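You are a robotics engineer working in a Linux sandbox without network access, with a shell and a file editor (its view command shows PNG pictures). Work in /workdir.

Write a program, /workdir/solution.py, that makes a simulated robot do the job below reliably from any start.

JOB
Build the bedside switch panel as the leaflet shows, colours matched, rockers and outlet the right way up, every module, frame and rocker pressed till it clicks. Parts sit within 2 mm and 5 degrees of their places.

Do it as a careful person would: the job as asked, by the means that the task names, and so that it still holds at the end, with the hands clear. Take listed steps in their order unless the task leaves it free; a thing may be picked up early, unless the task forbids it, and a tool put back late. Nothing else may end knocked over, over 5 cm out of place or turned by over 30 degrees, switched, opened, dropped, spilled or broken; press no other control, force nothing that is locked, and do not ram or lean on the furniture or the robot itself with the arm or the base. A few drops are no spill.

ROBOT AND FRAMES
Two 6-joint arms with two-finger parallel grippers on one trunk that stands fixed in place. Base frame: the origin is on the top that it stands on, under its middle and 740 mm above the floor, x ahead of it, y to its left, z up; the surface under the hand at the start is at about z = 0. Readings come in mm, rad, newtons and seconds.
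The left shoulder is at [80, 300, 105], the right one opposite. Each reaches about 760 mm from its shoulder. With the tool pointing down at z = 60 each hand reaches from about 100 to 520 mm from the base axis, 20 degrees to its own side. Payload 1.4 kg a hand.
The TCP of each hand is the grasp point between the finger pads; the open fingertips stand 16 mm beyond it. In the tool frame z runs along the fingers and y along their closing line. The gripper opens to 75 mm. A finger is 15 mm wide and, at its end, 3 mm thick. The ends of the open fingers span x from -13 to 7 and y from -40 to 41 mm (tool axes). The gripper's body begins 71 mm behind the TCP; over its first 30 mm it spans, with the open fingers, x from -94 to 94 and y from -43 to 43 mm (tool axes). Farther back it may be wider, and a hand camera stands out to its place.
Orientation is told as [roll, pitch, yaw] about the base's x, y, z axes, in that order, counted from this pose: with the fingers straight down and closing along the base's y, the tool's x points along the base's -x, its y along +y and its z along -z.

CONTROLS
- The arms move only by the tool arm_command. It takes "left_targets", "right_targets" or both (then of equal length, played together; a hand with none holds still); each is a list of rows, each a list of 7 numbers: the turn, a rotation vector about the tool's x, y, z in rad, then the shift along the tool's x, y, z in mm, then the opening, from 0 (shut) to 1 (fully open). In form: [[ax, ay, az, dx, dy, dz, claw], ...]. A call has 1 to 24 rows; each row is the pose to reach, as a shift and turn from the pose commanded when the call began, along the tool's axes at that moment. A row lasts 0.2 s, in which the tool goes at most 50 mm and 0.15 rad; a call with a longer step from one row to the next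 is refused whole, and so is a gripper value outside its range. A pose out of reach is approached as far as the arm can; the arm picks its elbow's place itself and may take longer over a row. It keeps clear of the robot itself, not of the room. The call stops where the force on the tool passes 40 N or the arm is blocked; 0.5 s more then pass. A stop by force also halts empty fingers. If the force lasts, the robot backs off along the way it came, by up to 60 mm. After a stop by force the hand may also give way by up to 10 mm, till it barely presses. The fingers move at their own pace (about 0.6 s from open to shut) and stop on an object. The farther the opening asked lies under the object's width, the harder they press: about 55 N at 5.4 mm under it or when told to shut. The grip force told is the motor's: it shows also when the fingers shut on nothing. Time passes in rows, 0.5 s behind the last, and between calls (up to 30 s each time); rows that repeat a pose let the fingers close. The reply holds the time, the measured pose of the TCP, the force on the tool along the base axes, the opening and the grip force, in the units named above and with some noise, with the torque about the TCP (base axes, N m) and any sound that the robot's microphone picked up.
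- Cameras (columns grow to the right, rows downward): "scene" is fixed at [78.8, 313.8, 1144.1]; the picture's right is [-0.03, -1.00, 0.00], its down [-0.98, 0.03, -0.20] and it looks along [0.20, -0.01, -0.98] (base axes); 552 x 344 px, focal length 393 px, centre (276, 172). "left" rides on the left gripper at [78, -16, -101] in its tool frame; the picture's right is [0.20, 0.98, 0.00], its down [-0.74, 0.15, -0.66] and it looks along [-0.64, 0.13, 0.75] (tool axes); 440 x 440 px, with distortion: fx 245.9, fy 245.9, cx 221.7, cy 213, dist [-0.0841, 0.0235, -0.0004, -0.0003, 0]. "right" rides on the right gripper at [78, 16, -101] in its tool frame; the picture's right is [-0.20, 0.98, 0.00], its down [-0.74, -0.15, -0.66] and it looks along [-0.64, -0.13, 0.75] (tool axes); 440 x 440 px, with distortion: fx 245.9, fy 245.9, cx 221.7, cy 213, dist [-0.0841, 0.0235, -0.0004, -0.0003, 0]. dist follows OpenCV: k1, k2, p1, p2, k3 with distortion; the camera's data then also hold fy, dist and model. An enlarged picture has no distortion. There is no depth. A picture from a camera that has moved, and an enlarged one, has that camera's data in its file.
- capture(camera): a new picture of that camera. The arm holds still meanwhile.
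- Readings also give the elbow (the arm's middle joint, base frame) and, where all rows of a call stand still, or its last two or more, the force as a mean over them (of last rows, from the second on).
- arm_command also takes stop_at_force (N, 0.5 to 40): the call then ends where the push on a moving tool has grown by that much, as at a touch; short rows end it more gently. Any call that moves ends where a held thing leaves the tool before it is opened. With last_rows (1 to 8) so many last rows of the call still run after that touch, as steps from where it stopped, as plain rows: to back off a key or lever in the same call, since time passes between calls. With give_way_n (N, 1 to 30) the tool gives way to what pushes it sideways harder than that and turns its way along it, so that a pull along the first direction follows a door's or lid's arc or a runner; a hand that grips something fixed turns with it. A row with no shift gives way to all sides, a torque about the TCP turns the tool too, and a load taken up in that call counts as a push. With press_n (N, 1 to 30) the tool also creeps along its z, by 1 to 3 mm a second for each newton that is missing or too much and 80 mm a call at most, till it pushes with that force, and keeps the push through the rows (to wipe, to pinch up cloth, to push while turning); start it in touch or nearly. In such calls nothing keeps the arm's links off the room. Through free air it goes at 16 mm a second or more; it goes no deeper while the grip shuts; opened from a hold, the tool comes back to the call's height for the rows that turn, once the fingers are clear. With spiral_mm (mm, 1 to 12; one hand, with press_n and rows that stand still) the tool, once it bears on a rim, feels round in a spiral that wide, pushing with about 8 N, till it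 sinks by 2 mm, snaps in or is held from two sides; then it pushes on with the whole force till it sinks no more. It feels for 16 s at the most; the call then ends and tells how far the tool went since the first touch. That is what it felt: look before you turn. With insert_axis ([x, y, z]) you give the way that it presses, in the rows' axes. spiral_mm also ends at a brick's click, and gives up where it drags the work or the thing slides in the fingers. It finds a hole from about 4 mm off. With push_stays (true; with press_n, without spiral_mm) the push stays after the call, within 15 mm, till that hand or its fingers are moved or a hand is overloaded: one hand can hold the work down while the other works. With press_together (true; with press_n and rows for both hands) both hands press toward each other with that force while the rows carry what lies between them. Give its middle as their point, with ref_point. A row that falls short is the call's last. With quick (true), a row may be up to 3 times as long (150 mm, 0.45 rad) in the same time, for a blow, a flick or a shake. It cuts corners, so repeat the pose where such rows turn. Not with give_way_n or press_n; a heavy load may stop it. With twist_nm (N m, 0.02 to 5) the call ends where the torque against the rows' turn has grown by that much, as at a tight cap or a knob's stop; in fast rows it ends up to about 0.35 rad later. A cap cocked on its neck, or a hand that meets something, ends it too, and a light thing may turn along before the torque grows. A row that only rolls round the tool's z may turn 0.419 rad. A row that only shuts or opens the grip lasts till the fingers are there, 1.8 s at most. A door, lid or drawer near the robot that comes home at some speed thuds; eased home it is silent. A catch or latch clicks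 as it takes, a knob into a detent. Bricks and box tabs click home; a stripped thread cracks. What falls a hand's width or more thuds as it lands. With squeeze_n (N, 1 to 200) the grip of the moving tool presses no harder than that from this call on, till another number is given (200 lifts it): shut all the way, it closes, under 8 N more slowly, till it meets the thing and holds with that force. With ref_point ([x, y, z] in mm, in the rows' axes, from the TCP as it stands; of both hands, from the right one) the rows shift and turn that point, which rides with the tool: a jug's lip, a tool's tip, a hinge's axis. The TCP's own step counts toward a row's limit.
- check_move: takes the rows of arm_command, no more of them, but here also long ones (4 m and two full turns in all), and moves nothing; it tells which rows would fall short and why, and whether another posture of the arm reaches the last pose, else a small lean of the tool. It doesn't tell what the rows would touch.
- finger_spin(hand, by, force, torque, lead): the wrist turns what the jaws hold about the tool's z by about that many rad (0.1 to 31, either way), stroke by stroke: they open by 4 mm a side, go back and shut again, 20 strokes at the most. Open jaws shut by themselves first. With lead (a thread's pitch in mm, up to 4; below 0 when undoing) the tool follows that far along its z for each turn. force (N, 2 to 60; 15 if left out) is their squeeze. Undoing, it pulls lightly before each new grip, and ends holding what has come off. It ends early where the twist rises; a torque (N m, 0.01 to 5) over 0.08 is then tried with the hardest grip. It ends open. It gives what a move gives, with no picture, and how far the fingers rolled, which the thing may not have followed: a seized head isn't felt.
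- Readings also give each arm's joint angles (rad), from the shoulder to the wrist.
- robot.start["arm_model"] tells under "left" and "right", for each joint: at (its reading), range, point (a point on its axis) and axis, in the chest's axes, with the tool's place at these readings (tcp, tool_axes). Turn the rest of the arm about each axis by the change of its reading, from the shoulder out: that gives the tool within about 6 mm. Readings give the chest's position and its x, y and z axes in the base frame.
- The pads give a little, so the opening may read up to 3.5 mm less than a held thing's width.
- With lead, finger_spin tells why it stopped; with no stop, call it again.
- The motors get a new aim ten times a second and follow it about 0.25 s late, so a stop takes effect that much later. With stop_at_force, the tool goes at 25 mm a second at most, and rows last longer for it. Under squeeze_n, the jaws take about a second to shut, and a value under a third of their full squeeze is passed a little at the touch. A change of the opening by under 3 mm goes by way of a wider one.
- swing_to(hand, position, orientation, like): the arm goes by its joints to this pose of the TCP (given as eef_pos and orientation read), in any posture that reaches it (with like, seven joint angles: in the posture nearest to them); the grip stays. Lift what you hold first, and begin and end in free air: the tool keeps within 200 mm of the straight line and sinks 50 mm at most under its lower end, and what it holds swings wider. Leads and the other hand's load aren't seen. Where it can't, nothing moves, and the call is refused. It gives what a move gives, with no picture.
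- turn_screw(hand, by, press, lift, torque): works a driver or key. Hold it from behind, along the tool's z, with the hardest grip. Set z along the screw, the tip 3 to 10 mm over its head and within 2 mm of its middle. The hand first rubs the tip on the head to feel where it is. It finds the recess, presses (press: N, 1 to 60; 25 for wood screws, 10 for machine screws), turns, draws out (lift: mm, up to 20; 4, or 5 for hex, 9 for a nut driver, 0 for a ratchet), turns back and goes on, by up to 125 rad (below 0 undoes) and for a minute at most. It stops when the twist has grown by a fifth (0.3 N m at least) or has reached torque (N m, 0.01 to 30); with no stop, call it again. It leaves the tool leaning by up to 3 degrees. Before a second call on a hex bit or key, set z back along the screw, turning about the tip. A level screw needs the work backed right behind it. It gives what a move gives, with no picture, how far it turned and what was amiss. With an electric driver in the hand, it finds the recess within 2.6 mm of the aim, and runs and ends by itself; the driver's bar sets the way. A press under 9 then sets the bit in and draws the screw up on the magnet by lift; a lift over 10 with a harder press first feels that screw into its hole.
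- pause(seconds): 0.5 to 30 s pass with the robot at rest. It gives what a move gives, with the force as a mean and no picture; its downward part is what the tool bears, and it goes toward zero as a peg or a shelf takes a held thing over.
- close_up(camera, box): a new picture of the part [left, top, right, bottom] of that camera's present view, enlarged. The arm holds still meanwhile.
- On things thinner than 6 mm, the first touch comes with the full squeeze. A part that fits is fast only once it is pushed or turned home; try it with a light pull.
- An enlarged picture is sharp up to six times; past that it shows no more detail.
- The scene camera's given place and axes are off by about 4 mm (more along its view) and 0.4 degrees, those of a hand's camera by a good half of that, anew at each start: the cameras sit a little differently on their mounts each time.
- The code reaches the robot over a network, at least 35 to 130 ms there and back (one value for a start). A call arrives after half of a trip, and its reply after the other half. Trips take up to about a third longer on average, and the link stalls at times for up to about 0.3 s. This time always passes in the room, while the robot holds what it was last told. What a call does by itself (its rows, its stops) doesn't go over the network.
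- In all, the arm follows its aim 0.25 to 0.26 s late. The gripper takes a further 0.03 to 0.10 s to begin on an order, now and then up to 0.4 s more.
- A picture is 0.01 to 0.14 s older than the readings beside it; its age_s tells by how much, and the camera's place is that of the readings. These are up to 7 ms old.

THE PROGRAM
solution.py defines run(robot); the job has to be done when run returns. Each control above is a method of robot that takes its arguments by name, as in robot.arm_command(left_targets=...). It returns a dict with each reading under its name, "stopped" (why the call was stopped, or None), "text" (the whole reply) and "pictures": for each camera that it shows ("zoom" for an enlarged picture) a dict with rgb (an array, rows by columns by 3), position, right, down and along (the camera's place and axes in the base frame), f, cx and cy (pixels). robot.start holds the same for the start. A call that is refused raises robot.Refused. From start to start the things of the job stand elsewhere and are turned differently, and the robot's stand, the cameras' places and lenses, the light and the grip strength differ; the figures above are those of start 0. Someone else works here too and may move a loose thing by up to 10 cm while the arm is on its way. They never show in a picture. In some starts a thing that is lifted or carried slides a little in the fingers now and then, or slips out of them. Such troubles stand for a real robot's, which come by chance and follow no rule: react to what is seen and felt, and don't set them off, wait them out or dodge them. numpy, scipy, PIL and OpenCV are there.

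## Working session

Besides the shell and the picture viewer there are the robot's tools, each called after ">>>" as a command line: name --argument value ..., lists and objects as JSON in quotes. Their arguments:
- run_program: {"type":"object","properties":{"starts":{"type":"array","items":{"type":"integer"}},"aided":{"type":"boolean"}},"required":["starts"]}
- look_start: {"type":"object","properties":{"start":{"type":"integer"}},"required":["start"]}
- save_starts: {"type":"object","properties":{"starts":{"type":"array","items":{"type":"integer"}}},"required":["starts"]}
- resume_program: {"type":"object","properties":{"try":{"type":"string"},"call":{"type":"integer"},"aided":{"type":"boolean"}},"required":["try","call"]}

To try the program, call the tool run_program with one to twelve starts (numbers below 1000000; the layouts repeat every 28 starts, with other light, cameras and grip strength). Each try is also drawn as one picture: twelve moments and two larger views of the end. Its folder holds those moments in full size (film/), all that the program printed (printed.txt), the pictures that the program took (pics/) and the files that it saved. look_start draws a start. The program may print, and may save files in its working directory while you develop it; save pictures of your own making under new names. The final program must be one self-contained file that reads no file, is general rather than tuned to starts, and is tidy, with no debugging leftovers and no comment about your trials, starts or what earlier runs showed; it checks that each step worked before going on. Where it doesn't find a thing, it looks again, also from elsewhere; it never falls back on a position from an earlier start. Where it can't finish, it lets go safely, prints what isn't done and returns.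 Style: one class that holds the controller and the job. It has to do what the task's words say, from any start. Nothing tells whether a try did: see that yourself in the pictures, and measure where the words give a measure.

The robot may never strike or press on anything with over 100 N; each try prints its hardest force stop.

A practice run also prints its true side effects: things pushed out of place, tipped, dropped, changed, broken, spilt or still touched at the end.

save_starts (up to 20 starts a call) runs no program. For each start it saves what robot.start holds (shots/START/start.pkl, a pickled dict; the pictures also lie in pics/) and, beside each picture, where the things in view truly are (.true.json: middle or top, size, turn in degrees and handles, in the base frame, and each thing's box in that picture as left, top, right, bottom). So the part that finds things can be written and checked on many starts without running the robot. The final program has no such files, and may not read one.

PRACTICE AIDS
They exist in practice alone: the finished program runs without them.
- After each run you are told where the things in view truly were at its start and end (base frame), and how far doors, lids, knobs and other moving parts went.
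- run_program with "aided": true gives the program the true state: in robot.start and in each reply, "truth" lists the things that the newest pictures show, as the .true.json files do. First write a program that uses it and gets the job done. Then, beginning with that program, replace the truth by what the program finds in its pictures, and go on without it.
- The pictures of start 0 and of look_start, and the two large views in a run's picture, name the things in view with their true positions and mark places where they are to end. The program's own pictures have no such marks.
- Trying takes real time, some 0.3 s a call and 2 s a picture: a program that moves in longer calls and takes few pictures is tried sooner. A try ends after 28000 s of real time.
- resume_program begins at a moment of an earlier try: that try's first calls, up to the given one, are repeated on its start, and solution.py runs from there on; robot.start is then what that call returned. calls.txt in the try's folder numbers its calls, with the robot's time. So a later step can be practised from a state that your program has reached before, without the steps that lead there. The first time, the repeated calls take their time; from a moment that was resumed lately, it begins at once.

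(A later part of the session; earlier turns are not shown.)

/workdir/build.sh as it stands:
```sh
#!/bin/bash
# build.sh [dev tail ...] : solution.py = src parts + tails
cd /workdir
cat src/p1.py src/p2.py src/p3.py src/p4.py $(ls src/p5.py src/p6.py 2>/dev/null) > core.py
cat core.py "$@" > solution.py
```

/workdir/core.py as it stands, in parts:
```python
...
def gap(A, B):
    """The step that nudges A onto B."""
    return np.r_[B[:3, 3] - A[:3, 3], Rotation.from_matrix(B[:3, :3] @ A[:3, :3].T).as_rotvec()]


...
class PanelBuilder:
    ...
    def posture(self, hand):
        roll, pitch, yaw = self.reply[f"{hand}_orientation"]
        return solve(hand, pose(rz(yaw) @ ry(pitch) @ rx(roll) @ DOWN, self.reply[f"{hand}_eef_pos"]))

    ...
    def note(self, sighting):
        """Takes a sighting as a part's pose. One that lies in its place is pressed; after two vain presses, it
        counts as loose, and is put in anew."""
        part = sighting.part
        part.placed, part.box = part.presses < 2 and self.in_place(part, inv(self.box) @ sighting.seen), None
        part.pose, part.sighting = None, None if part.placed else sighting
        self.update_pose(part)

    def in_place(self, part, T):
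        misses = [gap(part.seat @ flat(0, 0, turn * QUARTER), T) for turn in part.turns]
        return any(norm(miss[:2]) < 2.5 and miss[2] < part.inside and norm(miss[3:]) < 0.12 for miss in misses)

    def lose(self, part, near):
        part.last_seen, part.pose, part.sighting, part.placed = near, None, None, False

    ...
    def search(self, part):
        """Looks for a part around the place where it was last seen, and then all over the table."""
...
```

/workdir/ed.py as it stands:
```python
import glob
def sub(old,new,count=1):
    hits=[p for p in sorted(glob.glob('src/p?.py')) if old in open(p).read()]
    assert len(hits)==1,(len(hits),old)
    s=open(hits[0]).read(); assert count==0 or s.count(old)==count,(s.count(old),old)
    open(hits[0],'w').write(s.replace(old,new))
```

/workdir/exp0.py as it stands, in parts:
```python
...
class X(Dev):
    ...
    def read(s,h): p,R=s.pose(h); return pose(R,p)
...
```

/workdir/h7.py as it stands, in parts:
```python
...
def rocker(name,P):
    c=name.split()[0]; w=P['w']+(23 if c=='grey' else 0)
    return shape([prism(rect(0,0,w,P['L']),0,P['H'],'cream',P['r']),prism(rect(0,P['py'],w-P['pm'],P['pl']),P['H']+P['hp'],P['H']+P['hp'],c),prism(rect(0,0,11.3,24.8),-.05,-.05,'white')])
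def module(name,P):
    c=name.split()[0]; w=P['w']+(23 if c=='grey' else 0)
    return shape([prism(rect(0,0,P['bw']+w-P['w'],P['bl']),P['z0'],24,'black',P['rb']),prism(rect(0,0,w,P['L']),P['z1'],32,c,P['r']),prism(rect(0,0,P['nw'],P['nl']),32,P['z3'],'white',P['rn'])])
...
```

```bash
cd /workdir; grep -Ev "likeness|fit |look v|held off|box " runs/035_start72/dev.txt | awk '$1>=262 && $1<=345' | cut -c1-150 | sed -E 's/ +/ /g' | sed -E 's/\[ ?-?[0-9.]+ -?[0-9.]+ -?[0-9.]+ ?\] force/F/' | head -130
```

```text
 262 540 settled miss [0.2 0.2 0.8] [-0.1 0.1 -0.1] bias [-1 -2 1 -1 2 0]
 263 542 stroke to h 2.0 F 0.0: at [ 0.1 -0.2 4. ] F [0.0, 0.4, 1.0] w 8.2
 263 542 bear_down left (287 261 85) [286.69 260.79 59.9 ]
 264 543 stroke to h 0.5 F 1.5: at [0.8 0.3 1.2] F [-0.5, -0.3, 1.5] w 8.2
 265 545 stroke to h 0.5 F 2.5: at [0.9 0.1 1. ] F [0.1, 0.3, 2.0] w 8.2
 266 546 ! arm_command {'heard': 'snap'}
 266 546 stroke to h 0.5 F 3.5: at [ 1.4 -0.3 0.1] F [0.4, -0.5, 2.9] w 8.2
 267 547 stroke to h 0.1 F 0.5: at [ 1.1 -0.5 0.3] F [1.2, -0.2, -0.5] w 8.2
 268 549 stroke to h 16.0 F 0.0: at [ 0.2 -0.3 14.8] F [-0.8, 0.4, -0.3] w 8.2
 268 549 remove grey rocker
 268 549 take grey rocker
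 268 549 way left z [ 0. 0. -1.] y [-0. 1. 0.] at [ 0. 0. 20.] open 64 effort 5.9 rest 0.6
 271 554 travelled left [-0.35 -0.08 0.42 -0.31 0. -1.2 ] [288. 260. 105.]
 272 554 recognise grey rocker 2.08 (287 261 61 -87deg up 1.00) err 0.4 0.8 -0.5deg foot 60 tilt 0
 272 554 note grey rocker 2.08 (287 261 61 -87deg up 1.00) err 0.4 0.8 -0.5deg foot 60 tilt 0
 273 559 settled miss [-0. 0.1 0.5] [-0. 0.1 -0.1] bias [-1 -2 1 -1 2 0]
 274 562 stroke to h 0.0 F 0.8: at [ 0.2 -1.1 0.7] F [-0.6, 0.4, 0.4] w 63.8
 275 563 grip 0 -> 43.1
 275 563 lose grey rocker [287.39 260.83 66.37]
 275 563 twist_off left (287 260 81)
 276 565 ! arm_command {'heard': 'pop'}
 276 565 stroke to h 10.0 F 0.0: at [ 0.6 -0.7 9.5] F [-0.5, -0.1, -0.4] w 43.1
 277 567 stroke to h 10.0 F 0.0: at [ 0.3 -1. 10.6] F [-2.2, 0.1, 0.0] w 43.1
 278 568 stroke to h 10.0 F -3.0: at [ 1.2 1.1 14.7] F [0.1, 0.0, -0.3] w 43.1
 279 569 stroke to h 10.0 F -6.0: at [ 2.2 2.7 17.5] F [-0.5, 0.4, -0.4] w 43.1
 280 571 stroke to h 24.0 F 0.0: at [ 0.6 1.1 23.4] F [-0.3, 0.5, -1.6] w 43.1
 281 571 deliver left grey rocker
 281 571 insert left (43 0 60)
 283 573 travelled left [-0.35 -0.08 0.43 -0.33 -0.01 -1.21] [287. 261. 102.]
 284 573 line_up left (43 0 60) (286 303 0)
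 286 584 settled miss [-1. 0.3 -0. ] [-0.1 0.1 -0. ] bias [-1 -1 3 -4 2 1]
 289 595 settled miss [-0.3 -0.7 -0.4] [-0.3 0.1 0. ] bias [ 0 -3 3 -1 4 -1]
 292 606 settled miss [-0.6 -0.2 -0.1] [0.2 0.2 0. ] bias [ 1 -5 5 -5 2 -2]
 294 609 stroke to h 3.0 F 0.5: at [ 1. -0.2 4.9] F [0.5, -0.4, 1.9] w 43.1
 294 609 release left (288 259 81) (286 303 0)
 295 610 grip 51.6 -> 51.0
 296 612 stroke to h 18.0 F 0.0: at [ 0.3 0.2 16.4] F [0.0, 0.1, -0.6] w 51.0
 296 612 press grey rocker
 296 612 approach grey rocker (286 303 0)
 298 619 settled miss [ 1.2 0.3 -0.2] [-0. -0.2 -0.1] bias [ 1 -5 5 -5 2 -2]
 299 621 stroke to h 2.0 F 0.0: at [1.2 0.3 4.2] F [-0.1, 0.4, 0.3] w 8.2
 299 621 bear_down left (288 260 85) [288.02 260.18 60.07]
 300 623 stroke to h 0.5 F 1.5: at [ 1.2 -0.3 3.7] F [-0.6, -0.5, 3.6] w 8.2
 301 624 stroke to h 0.5 F 2.5: at [1.2 0.1 3.5] F [-0.5, 0.2, 4.1] w 8.2
 302 625 stroke to h 0.5 F 3.5: at [ 1.1 -0.2 3.4] F [0.9, -1.3, 7.0] w 8.2
 303 626 stroke to h 0.5 F 4.5: at [ 1.1 -0.5 3.3] F [0.3, -0.6, 7.4] w 8.2
 304 627 stroke to h 0.5 F 5.5: at [ 1.1 -0.2 3.2] F [0.4, -1.5, 7.3] w 8.2
 305 628 stroke to h 0.5 F 7.0: at [ 1.1 -0.6 3.2] F [-0.8, -0.8, 8.8] w 8.2
 306 630 stroke to h 0.5 F 9.0: at [ 1.2 -0.3 3. ] F [-0.8, -0.3, 11.3] w 8.2
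 307 631 stroke to h 0.5 F 12.0: at [ 1.1 -0.7 2.8] F [-0.4, 0.4, 12.7] w 8.2
 308 632 stroke to h 0.5 F 16.0: at [ 1.1 -1. 2.4] F [-1.0, -0.3, 17.0] w 8.2
 309 633 stroke to h 0.5 F 21.0: at [ 1.2 -1. 1.6] F [-0.9, -0.2, 22.4] w 8.2
 310 634 stroke to h 0.5 F 26.0: at [-0.4 -0.9 -0.9] F [-1.0, -0.3, 24.1] w 8.2
 311 636 stroke to h 0.0 F 0.5: at [1.5 0.6 3.8] F [-1.6, -0.1, 2.3] w 8.2
 312 637 stroke to h 16.0 F 0.0: at [ 1.1 1.1 15.9] F [-2.2, 0.3, -0.7] w 8.2
 312 637 press grey rocker
 312 637 approach grey rocker (285 303 0)
 313 638 inspect left grey rocker
 314 638 recognise grey rocker 2.07 (289 260 65 -87deg up 1.00) err 0.8 1.1 -0.1deg foot 64 tilt 0
 314 638 note grey rocker 2.07 None
 314 638 press grey rocker
 314 638 approach grey rocker (286 304 0)
 316 645 settled miss [0.9 0.2 0.3] [ 0.1 -0.2 -0.1] bias [ 1 -5 5 -5 2 -2]
 317 648 stroke to h 2.0 F 0.0: at [0.6 0.2 3.8] F [-1.2, 0.5, 1.2] w 8.2
 317 648 bear_down left (288 260 85) [287.84 260.78 60.22]
 318 649 stroke to h 0.5 F 1.5: at [0.7 0.5 3.5] F [-0.1, -1.4, 4.3] w 8.2
 319 650 stroke to h 0.5 F 2.5: at [0.7 0.6 3.4] F [-3.6, -0.5, 3.8] w 8.2
 320 651 stroke to h 0.5 F 3.5: at [0.6 0.1 3.4] F [1.4, -1.0, 5.8] w 8.2
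 321 652 stroke to h 0.5 F 4.5: at [0.8 0.2 3.1] F [-0.9, 0.0, 5.8] w 8.2
 322 653 stroke to h 0.5 F 5.5: at [0.8 0.1 3. ] F [0.1, 0.0, 7.5] w 8.2
 323 655 stroke to h 0.5 F 7.0: at [ 0.8 -0.4 2.9] F [-1.9, 0.6, 7.7] w 8.2
 324 656 stroke to h 0.5 F 9.0: at [ 0.8 -0. 2.7] F [-0.1, -0.9, 11.4] w 8.2
 325 657 stroke to h 0.5 F 12.0: at [ 0.7 -0.5 2.6] F [-1.5, 0.1, 13.1] w 8.2
 326 658 stroke to h 0.5 F 16.0: at [ 0.6 -0.5 2.3] F [-0.7, 0.2, 17.8] w 8.2
 327 659 stroke to h 0.5 F 21.0: at [ 0.6 -1.2 2.1] F [-0.1, -0.1, 21.4] w 8.2
 328 660 stroke to h 0.5 F 26.0: at [ 0.4 -1.1 -0.4] F [-1.3, 0.2, 23.4] w 8.2
 329 662 stroke to h 0.0 F 0.5: at [1.2 0.3 3.7] F [-0.2, -0.1, 3.4] w 8.2
 330 664 stroke to h 16.0 F 0.0: at [ 0.6 0.8 14.9] F [0.4, 0.0, -0.4] w 8.2
 330 664 press grey rocker
 330 664 approach grey rocker (285 304 0)
 331 664 inspect left grey rocker
 332 664 recognise grey rocker 2.03 (288 261 62 -87deg up 1.00) err 0.6 0.9 0.2deg foot 61 tilt 0
 332 664 press frame 3
 332 664 approach frame 3 (285 304 0)
 334 672 settled miss [ 0.7 0.4 -0. ] [-0.1 -0.1 0.1] bias [ 1 -5 5 -5 2 -2]
 335 674 stroke to h 2.0 F 0.0: at [0.5 0.3 3. ] F [0.1, 0.4, 0.2] w 62.7
 335 674 bear_down left (288 260 80) [287.65 260.68 52. ]
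 336 675 stroke to h 0.5 F 1.5: at [-0. -0.1 0.1] F [0.3, -0.6, 1.1] w 62.7
 337 677 stroke to h 0.5 F 2.5: at [ 0.1 -0.1 -0.1] F [0.6, -0.3, 2.8] w 62.7
 338 678 stroke to h 0.5 F 3.5: at [ 0.1 0.3 -0.2] F [-0.2, -1.2, 2.6] w 62.7
 339 679 stroke to h 0.5 F 4.5: at [-0. 0. -0.3] F [-0.3, -0.1, 2.8] w 62.7
 340 680 stroke to h 0.5 F 5.5: at [ 0.1 0.1 -0.4] F [-0.6, 0.2, 5.1] w 62.7
 341 681 stroke to h 0.5 F 7.0: at [-0.1 -0.5 -0.7] F [-1.3, 0.1, 6.7] w 62.5
 342 682 stroke to h 0.5 F 9.0: at [-0.1 -0.3 -0.8] F [-1.7, -0.2, 7.8] w 62.5
 343 684 stroke to h 0.5 F 12.0: at [-0.1 -0.4 -1. ] F [-0.6, -0.2, 11.2] w 62.5
 344 685 stroke to h 0.5 F 16.0: at [-0.4 -0.9 -1. ] F [-1.3, 1.3, 13.5] w 62.5
 345 686 stroke to h 0.5 F 21.0: at [-0.4 -1. -1.3] F [-0.7, -0.3, 18.9] w 62.5
```

```bash
cd /workdir && cat > a.py <<'EOF'
import re,glob,sys
for d in sorted(glob.glob('runs/%s_*'%sys.argv[1])):
    L=open(d+'/dev.txt').read().split('\n'); print(d)
    out=None
    for i,l in enumerate(L):
        if re.search(r'insert \w+ \(43 0 60\)',l):
            if out: print(' '.join(out)[:230])
            out=[l.split()[0]]; st='in'
        if out is None: continue
        m=re.search(r'stroke to h (\S+) F (\S+): at \[(.*?)\] \[(.*?)\] force \[(.*?)\]',l)
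        if 'settled miss' in l and st=='in': last=re.sub(' +',' ',re.search(r'\[(.*?)\]',l)[1]).strip()
        if m and st=='in': out.append('set(%s) end(%s | %s) Fz%s'%(last,' '.join(m[3].split()),' '.join(m[4].split()),m[5].split(',')[2]))
        if 'release' in l and st=='in': st='rel'
        if 'bear_down' in l and st=='rel': st='bd'; out.append('press')
        if m and st=='bd':
            if m[1]!='0.5': st='done'
            else: out.append(m[3].split()[2])
        if 'heard' in l and st!='done': out.append(re.search(r"'heard': '(.*?)'",l)[1])
    print(' '.join(out)[:230])
EOF
python3 a.py 035; grep -h "bias" runs/035_*/dev.txt | sed -E 's/.*bias \[//; s/\]//' | python3 -c "
import sys,numpy as np
a=np.array([[int(x) for x in l.split()] for l in sys.stdin]); print(np.percentile(np.abs(a),[50,90,99,100],axis=0))"
```

```text
runs/035_start68
83 set(-0.4 -0.6 -0.4) end(0.4 -0.4 3.9 | -0. -0.1 0.2) Fz 1.4 press snap 0.
154 set(-0.2 -0.4 -1.3) end(-0.1 -0.7 1.8 | -0.2 0. 0.4) Fz -0.2 press snap 0.4
215 set(-0.1 -0.7 0.6) end(-0.4 -0.2 3.9 | -0.3 0.1 0.1) Fz -0.1 press 0.8 snap 0.1
289 set(-0.1 -0.1 -0.) end(-0.4 0.7 3.8 | -0.2 0.3 -0.1) Fz -0.2 press 1.1 snap 0.1
347 set(0.4 0. 0.6) end(0.9 -0.2 4.1 | -0.3 -0.1 -0.1) Fz 2.4 press snap 0.2
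400 set(0.6 0.3 -0.3) end(-0.1 0. 3.7 | -0. -0. 0.1) Fz -0.7 press snap -0.1
463 set(-0.7 0.3 0.3) end(-0.7 -0.1 0.4 | -0.3 0.1 0.1) Fz 4.1 press 0.4 snap -0.1
runs/035_start72
87 set(0. 0.1 -0.1) end(-0.2 0.1 2.8 | 0.2 0.3 0.1) Fz 0.8 press 0.9 snap 0.3
148 set(0.3 -0. 0.) end(0.2 -0. 3.2 | -0.1 0.1 -0.) Fz 0.6 press 1. 0.9 snap 0.
177 set(0.1 -0.2 0.2) end(0.3 -0.1 4. | -0.5 -0.2 0.2) Fz 0.5 press 0.8 0.7 snap -0.
251 set(-0.3 -0.2 0.1) end(0.6 -0. 3.6 | 0.1 -0.1 -0.) Fz 0.6 press 1.2 1. snap 0.1
281 set(-0.6 -0.2 -0.1) end(1. -0.2 4.9 | -0.2 -0.2 -0.1) Fz 1.9 press 3.7 3.5 3.4 3.3 3.2 3.2 3. 2.8 2.4 1.6 -0.9
runs/035_start75
100 set(-0.1 0.1 -0.1) end(-0.5 -0.3 4.2 | -0.2 0. -0.3) Fz -0.9 press -0.3 -0.5 snap -1.6
130 set(0.1 -0.2 0.8) end(0.1 0.4 3.7 | 0.1 0. -0.2) Fz 0.2 press snap 0.3
375 set(-0.6 -0.4 0.) end(0.4 0.2 4.1 | 0.1 -0.1 -0.2) Fz 0.1 press -0.2 -0.4 snap -1.5
419 set(0.1 -0.4 0.3) end(-0.1 0.1 2.6 | -0. 0.1 -0.2) Fz 0.2 press 0.7 snap -0.2
504 set(0.2 0.1 -0.2) end(0.4 0.7 3.4 | 0.2 0. -0.) Fz 0.3 press snap -0.3
582 set(0.1 -0.1 0.2) end(-0.1 -0.1 3.7 | 0.1 -0.2 0.) Fz 0.6 press snap -1.1
610 set(0. -0.2 0.9) end(0.1 -0.1 -0. | 0.2 0.1 -0.) Fz 2.9 press 1.3 1. 0.9 0.5 -0.6 -0.9 -1.2 -1.4 -1.9 -2.4 -2.9
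1063 set(-0.2 -0.5 0.8) end(0.2 1.3 3.4 | -0.1 0.2 0.2) Fz 6.1 press -0.3 -0.3 snap -1.4
runs/035_start78
86 set(0.2 0.2 0.9) end(0.2 1. 4.8 | 0.3 -0.2 0.1) Fz 0.7 press 1.5 1.2 snap 0.1
149 set(-0.1 0.8 1.6) end(0.7 0. 3.1 | 0.1 0.1 -0.1) Fz 0.9 press snap 0.1
214 snap set(0.4 0.1 1.1) end(-0.6 -0.6 2.7 | 0.4 0.4 0.1) Fz 0.8 press 0.7 snap -0.5
986 set(-0.2 0.1 0.5) end(0.1 -0.3 2.4 | -0.2 0. 0.1) Fz -0.7 press snap 1.2
1048 set(-0.3 -0.1 -0.4) end(0. 0.3 4.1 | 0. -0.1 0.) Fz -0.5 press snap 0.8
1089 set(-0.8 -0.4 0.) end(-0. -0. 1.6 | 0.2 -0. 0.1) Fz 0.2 press 1.1 0.8 0.6 0.5 -0.6 -0.8 -1.3 -1.7 -2.5 -2.8 -3.6
1199 set(0.3 0. 1.2) end(0.6 -0.1 4.3 | -0.3 0.1 -0.2) Fz 1.9 press snap 1.3
1260 pop, snap set(-0.5 0.3 -0.) end(-0.3 -0.2 -0.8 | 0.3 -0.1 -0.1) Fz 5.6 press 0. -0.1 -0.3 -0.5 -0.8 -1. -1.4 -2. -2.5 -3. -3.8
1331 set(-0.4 0.1 0.2) end(0.4 -0.3 0.4 | -0.1 -0.2 0.1) Fz 3.5 press snap 0.8
[[ 1.    1.    1.    1.    1.    1.  ]
 [ 2.    3.    5.    5.    3.    3.  ]
 [ 3.03  5.   13.03 10.    5.12  3.  ]
 [ 4.    5.   16.   11.    9.    4.  ]]
```

```bash
cd /workdir && f() { grep -Ev "likeness|held off|box |travelled|settled" runs/$1/dev.txt | awk -v a=$2 -v b=$3 '$1>=a && $1<=b' | sed -E 's/ +/ /g' | sed -E 's/\] \[ ?-?[0-9.]+ -?[0-9.]+ -?[0-9.]+ ?\] force/] F/' | cut -c1-120; }; f 035_start75 660 730 | grep -v "fit " | grep -v "stroke to h 0.5"| head -70
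```

```text
 662 1451 stroke to h 2.0 F 0.0: at [ 0.8 -0.2 4.2] F [-0.2, 0.5, 1.3] w 63.3
 662 1451 bear_down right (297 -27 80) [297.31 -27.13 52. ]
 674 1466 stroke to h 0.0 F 0.5: at [0.4 0.1 0.1] F [1.1, 2.1, 2.5] w 63.0
 675 1468 stroke to h 16.0 F 0.0: at [ 0.2 -0.4 15.2] F [-0.5, -0.3, -0.4] w 63.0
 675 1468 remove grey rocker
 675 1468 take grey rocker
 675 1468 way right z [ 0. 0. -1.] y [-1. 0. 0.] at [ 0. 0. 20.] open 65 effort 5.7 rest 0.3
 679 1473 look v144 right f 551
 679 1473 recognise grey rocker 2.09 (298 -26 60 -88deg up 1.00) err 0.4 1.0 -0.3deg foot 60 tilt 0
 679 1473 note grey rocker 2.09 (298 -26 60 -88deg up 1.00) err 0.4 1.0 -0.3deg foot 60 tilt 0
 681 1481 stroke to h 0.0 F 0.8: at [ 0.7 -0.2 -0.1] F [0.3, 0.4, 0.0] w 65.3
 682 1483 grip 0 -> 43.3
 682 1483 lose grey rocker [298.36 -26.03 64.65]
 682 1483 twist_off right (299 -26 80)
 683 1484 stroke to h 10.0 F 0.0: at [ 0.8 -0.6 7.6] F [-0.6, -1.3, -0.8] w 43.3
 684 1486 stroke to h 10.0 F 0.0: at [0.6 0.5 7.6] F [-2.2, -0.4, -1.5] w 43.3
 685 1488 stroke to h 10.0 F -3.0: at [0.5 0.4 8. ] F [-0.6, 0.8, -3.4] w 43.3
 686 1489 ! arm_command {'heard': 'pop'}
 686 1489 stroke to h 10.0 F -6.0: at [ 0.4 -0.6 18.6] F [0.7, 0.2, -0.1] w 43.3
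 687 1491 stroke to h 24.0 F 0.0: at [ 0.8 0.4 23.8] F [1.5, 1.5, 0.6] w 43.3
 688 1491 look v145 right f 388
 689 1491 deliver right grey module
 689 1491 free_spot right .
 689 1491 put_down right (170 26 -0) (170 26 -0)
 694 1508 stroke to h -3.0 F 3.0: at [-0.5 -1.7 1.3] F [-0.4, 0.5, 6.7] w 43.3
 695 1509 stroke to h 0.0 F 0.5: at [ 0.2 -0.1 0.6] F [0.1, 1.2, -0.2] w 43.3
 696 1511 grip 61.3 -> 61.3
 696 1511 press grey module
 696 1511 approach grey module (296 16 0)
 700 1519 inspect right grey module
 701 1519 look v146 right f 476
 701 1519 recognise grey module 1.48 (296 -23 30 -87deg up 0.99) err -0.8 1.7 1.4deg foot 29 tilt 0
 701 1519 note grey module 1.48 (296 -23 30 -87deg up 0.99) err -0.8 1.7 1.4deg foot 29 tilt 0
 701 1519 take grey module
 701 1519 lose grey module [297.23 -25.28 47.85]
 701 1519 raised RuntimeError('there is no grasp for it')
 701 1519 search grey module
 706 1536 look v147 right f 246
 706 1536 scan v147
 707 1536 look v148 right f 543
 707 1536 recognise grey module None None
 708 1536 look v149 right f 545
 708 1536 recognise grey module None None
 708 1536 hunt v147 grey module [297.23 -25.28 47.85] 150
 715 1560 look v150 left f 246
 715 1560 scan v150
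 716 1560 look v151 left f 552
 716 1560 recognise grey module None None
 716 1560 hunt v150 grey module [297.23 -25.28 47.85] 180
 719 1568 look v152 left f 246
 719 1568 scan v152
 720 1568 look v153 left f 541
 720 1568 recognise grey module None None
 721 1568 look v154 left f 542
 721 1568 recognise grey module None None
 721 1568 hunt v152 grey module [297.23 -25.28 47.85] 210
 721 1568 recognise grey module None None
 721 1568 recognise grey module None None
 721 1568 recognise grey module None None
 721 1568 recognise grey module None None
 721 1568 recognise grey module None None
 721 1568 recognise grey module None None
 724 1579 look v155 left f 246
 724 1579 scan v155
 724 1579 hunt v155 grey module [297.23 -25.28 47.85] 240
 725 1579 look v156 left f 548
 725 1579 recognise grey module None None
 725 1579 recognise grey module None None
 725 1579 recognise grey module None None
 725 1579 recognise grey module None None
```

```bash
cd /workdir && cat > a.py <<'EOF'
from ed import sub
sub('''        part.seated = part.presses > 1 and self.in_place(part, T) and gap(part.seat, T)[2] < 2.5
        if not part.seated:
            self.note(sighting)
''','''        if part.presses > 1 and self.in_place(part, T) and gap(part.seat, T)[2] < 2.5:
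            part.seated = part.presses > 2
        else:
            self.note(sighting)
''')
sub('''One that lies flush and has twice borne pressing is home."""''','''One that lies flush and has borne pressing thrice is home."""''')
sub('''        module.seated, module.placed, module.presses, module.box = False, True, 0, None
''','''        module.seated, module.placed, module.presses, module.box = False, True, 0, self.box
''')
sub('''            self.lose(rocker, None)
            module.seated = rocker.seated = True
''','''            self.lose(rocker, None)
            module.seated, rocker.placed, rocker.presses, rocker.box = True, True, 0, None
''')
sub('''            arm.bias += 0.7 * (q - self.posture(hand))
''','''            arm.bias = np.clip(arm.bias + 0.7 * (q - self.posture(hand)), -0.02, 0.02)
''')
EOF
python3 a.py && ./build.sh tail.py && python3 -c "import solution" && awk 'length>120' core.py; cat t4.py | head -60; cat o4.py | head -40
```

```text
"""planner study on true layouts"""
from dev import *
def true_clear(b,h,q,balls,y0):
    w,l,f=arm_balls(b.true_arm(h,q),balls); x,y,z,r=np.r_[w,l[-1:]].T
    wall=(y0+460-y-r).min()
    dy=np.maximum(np.maximum(y0-205-y,y-y0-235),0); dx=(535+.44*z-x)*.915
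    leaf=(np.where(z>295+r,999,np.where(dy>0,np.hypot(dy,np.maximum(dx,0)),dx))-r).min()
    bot=block_distance(np.c_[x,y,z,r],flat(345,y0-495),(200,50,130))
    return np.array([wall,leaf,bot])
class Sim:
    def __init__(S,s):
        L=layout(s); b=S.b=PanelBuilder(Record(start=pickle.load(open(f'shots/{s}/start.pkl','rb'))))
        b.state[BOX]=*L['box'][:2,3],yaw_of(L['box']); b.box_found=True; S.y0=min((0,50,100,300,400),key=lambda y:abs(y-L['box'][1,3]))
        S.rng=np.random.default_rng(s+int(os.environ.get('SEED',0))); b.state[:22]+=.8*S.rng.multivariate_normal(np.zeros(22),b.doubt[:22,:22])
        for p in b.parts: p.pose=L.get(p.name)
        b.set_limits(); S.worst=np.full(3,999.); S.Q={h:PARKED for h in HANDS}; b.posture=lambda h:S.Q[h]; S.w=75; b.width=lambda h:S.w
    def go(S,h,T,balls):
        b=S.b; S.Q[HANDS[h=='left']]=PARKED; b.active=h; q=b.reach(h,T,True); u,o=b.route(h,S.Q[h],q,balls); path=[S.Q[h]]+u+o; S.Q[h]=q
        for u,v in zip(path,path[1:]):
            for m in np.linspace(u,v,5): S.worst=np.minimum(S.worst,true_clear(b,h,m,balls,S.y0))
    def do(S,p):
        b=S.b; txt=p.name[:2]+p.kind[0]+':'
        try:
          for k in range(6):
            w=b.best_way(b.ways(p),p.pose,b.blocks(p))
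            if w is None: txt+='NOGRASP'; break
            p.tried.append(w); h=w.hand; a=b.arms[h]; G=p.pose@w.grip; B=hand_balls(h,w.opening); S.go(h,lifted(G,HOVER),B); S.worst=np.minimum(S.worst,true_clear(b,h,b.aim(h,G),B,S.y0))
            a.load,a.held,S.w=p,inv(w.grasp.T),w.grasp.width; p.pose=None; sk=norm(gap(w.grip,w.grasp.T)[3:])
            txt+=h[0].upper()+('%d'%round(lean_of(G)*10) if lean_of(G)>.05 else '')+('s%d'%round(sk*10) if sk>.01 else '')+('(%.0f)'%w.effort if w.effort>11 else '')
            ways=b.ways(p); e,goal=b.seating(h,p,w.grasp.T,S.w,b.obstacles(h,True)); balls=b.outline(h)
            if e<min(way.detour-way.toll for way in ways)+1 and not(sk>.01 and S.w>22):
                S.go(h,lifted(b.box@goal@inv(a.held),p.entry+16),balls); a.load=None; p.seated=True; break
            T,p_=b.free_spot(h,ways); S.go(h,lifted(T@inv(a.held),HOVER),balls); p.pose=p_; a.load=None; txt+='>'
        except RuntimeError as e: txt+=' ERR '+str(e); b.arms['left'].load=b.arms['right'].load=None
        return txt
if __name__=='__main__':
  for s in [int(a) for a in sys.argv[1:]] or range(28):
    t=time.time(); S=Sim(s); out=[S.do(p) for p in S.b.parts if p.pose is not None]
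    print(s,S.y0,' '.join(o for o in out if '>' in o or '(' in o or len(o)>8),'| clear',S.worst.round(),'%.0fs'%(time.time()-t),flush=True)
from o2 import *
import collections
def robot(hand,q,w,other,P):
    wrist,upper,fore=arm_balls(chain(hand,q),hand_balls(hand,w)); oh=HANDS[hand=='left']
    oa=np.concatenate(arm_balls(chain(oh,other),hand_balls(oh,75))); MAST=np.array([(0,0,z,P['mast']) for z in range(0,600,25)],float)
    d=dict(own=ball_distance(wrist,upper),mast=ball_distance(np.r_[wrist,upper],MAST)-10,fmast=ball_distance(fore,MAST),other=ball_distance(np.r_[wrist,upper],oa)-10,
      foot=block_distance(wrist,flat(0,0),P['foot']),plate=min(block_distance(wrist,flat(60,y),P['plate']) for y in (300,-300)))
    return d
S=collections.defaultdict(list)
for d,q,h,w in rows:
    g=robot(d['hand'],q,d['w'],d['other'],dict(mast=36,foot=(104,104,58),plate=(72,226,64))); k=min(g,key=g.get); S[k,h,d['w']>50].append(g[k])
for k in sorted(S): print(k,len(S[k]),np.percentile(S[k],[0,5,25,50,75,90,95,100]).round())
```

```bash
cd /workdir && export OMP_NUM_THREADS=1 && (timeout 500 python3 t4.py $(seq 0 2 27) > /tmp/a.txt 2>&1 & timeout 500 python3 t4.py $(seq 1 2 27) > /tmp/b.txt 2>&1; wait); cat /tmp/a.txt /tmp/b.txt | sort -n | cut -c1-170
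```

```text
0 300 grm:L7>L blr:L4>L grr:R4>L | clear [27. 20. 90.] 17s
1 300 grm:L7>L | clear [ 8. 33. 72.] 15s
2 300 grm:L7(17)>L rer:R2>L | clear [ 58.  19. 104.] 19s
3 400 grm:L7>L oum:L6>L rer:L>L grr:L>L blr:R>L grr:L>L | clear [31. 14. 50.] 19s
4 300 grm:L2>L blr:R>L grr:L7s2(13)>L | clear [39. 29. 67.] 18s
5 300 grm:L9(23)>L yem:L7>L rer:R>L | clear [ 6. 21. 73.] 17s
6 100 oum:L>L rer:R2>L grr:L>L blr:R>L | clear [43. 24. 72.] 19s
7 300 grm:L9s2(18)>L oum:L6>L blr:R>L | clear [34. 28. 86.] 20s
8 0 yem:L4>L grr:R4>L blr:R4>R | clear [17. 39. 47.] 19s
9 300 grm:L7>L blm:L7(13)>L rer:L4>L grr:L>L | clear [23. 46. 93.] 18s
10 100 yem:L2>L rer:R4>L blr:R2>L | clear [38. 34. 83.] 19s
11 300 rem:L4>L oum:L6>L rer:L6>L | clear [29. 22. 60.] 18s
12 100 yem:L7>L rer:R>L blr:R>L yer:R>L | clear [24. 26. 74.] 19s
13 100 yem:L4>L rer:R>L blr:L>L grr:R7s3(30)>L | clear [24. -1. 59.] 21s
14 50 rem:L2s5>L grm:L2>L rer:R2>L yer:R>L | clear [33. 19. 75.] 17s
15 300 grm:L6>L yer:R2>L2 | clear [32. 52. 83.] 11s
16 300 grm:L6>L yem:L4>L rer:R2>L | clear [42. 24. 59.] 18s
17 0 yem:L4>L oum:L2>R rer:R>L grr:R>L blr:R>L yer:R>L | clear [46. 24. 87.] 24s
18 300 grm:L7>L rer:R>L grr:L>L blr:R>L grr:L7s5(26)>L | clear [52. -2. 67.] 21s
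19 0 blm:L7>L oum:L>R rer:R4>L blr:R>L yer:R>L grr:R6s5>R | clear [23. 36. 95.] 22s
20 100 blm:L6(30) yem:L>L rer:R>L | clear [ 69. -29.  50.] 20s
21 300 grm:L6>L | clear [20. 25. 79.] 16s
22 0 grm:L7(20)>L yem:L6s2(11)>L oum:L2>R blr:R4>L yer:R>L | clear [11. 10. 74.] 31s
23 300 grm:L7>L oum:L4>L grr:L7(19)>L | clear [46. 33. 84.] 34s
24 300 grm:L7s2(19)>L rer:R2>L | clear [25.  6. 70.] 26s
25 300 rem:L2>L grm:L9>L rer:R2>L grr:L4>L | clear [ 23.  23. 104.] 22s
26 100 grm:L9s2(17)>L yem:L>L oum:L4>L rer:R>L blr:R3s2>L grr:R2>R | clear [ 26. -21.  90.] 42s
27 0 grm:L6>L yem:L2>L oum:L>R rer:R>L grr:R4>L | clear [57.  6. 70.] 29s
```

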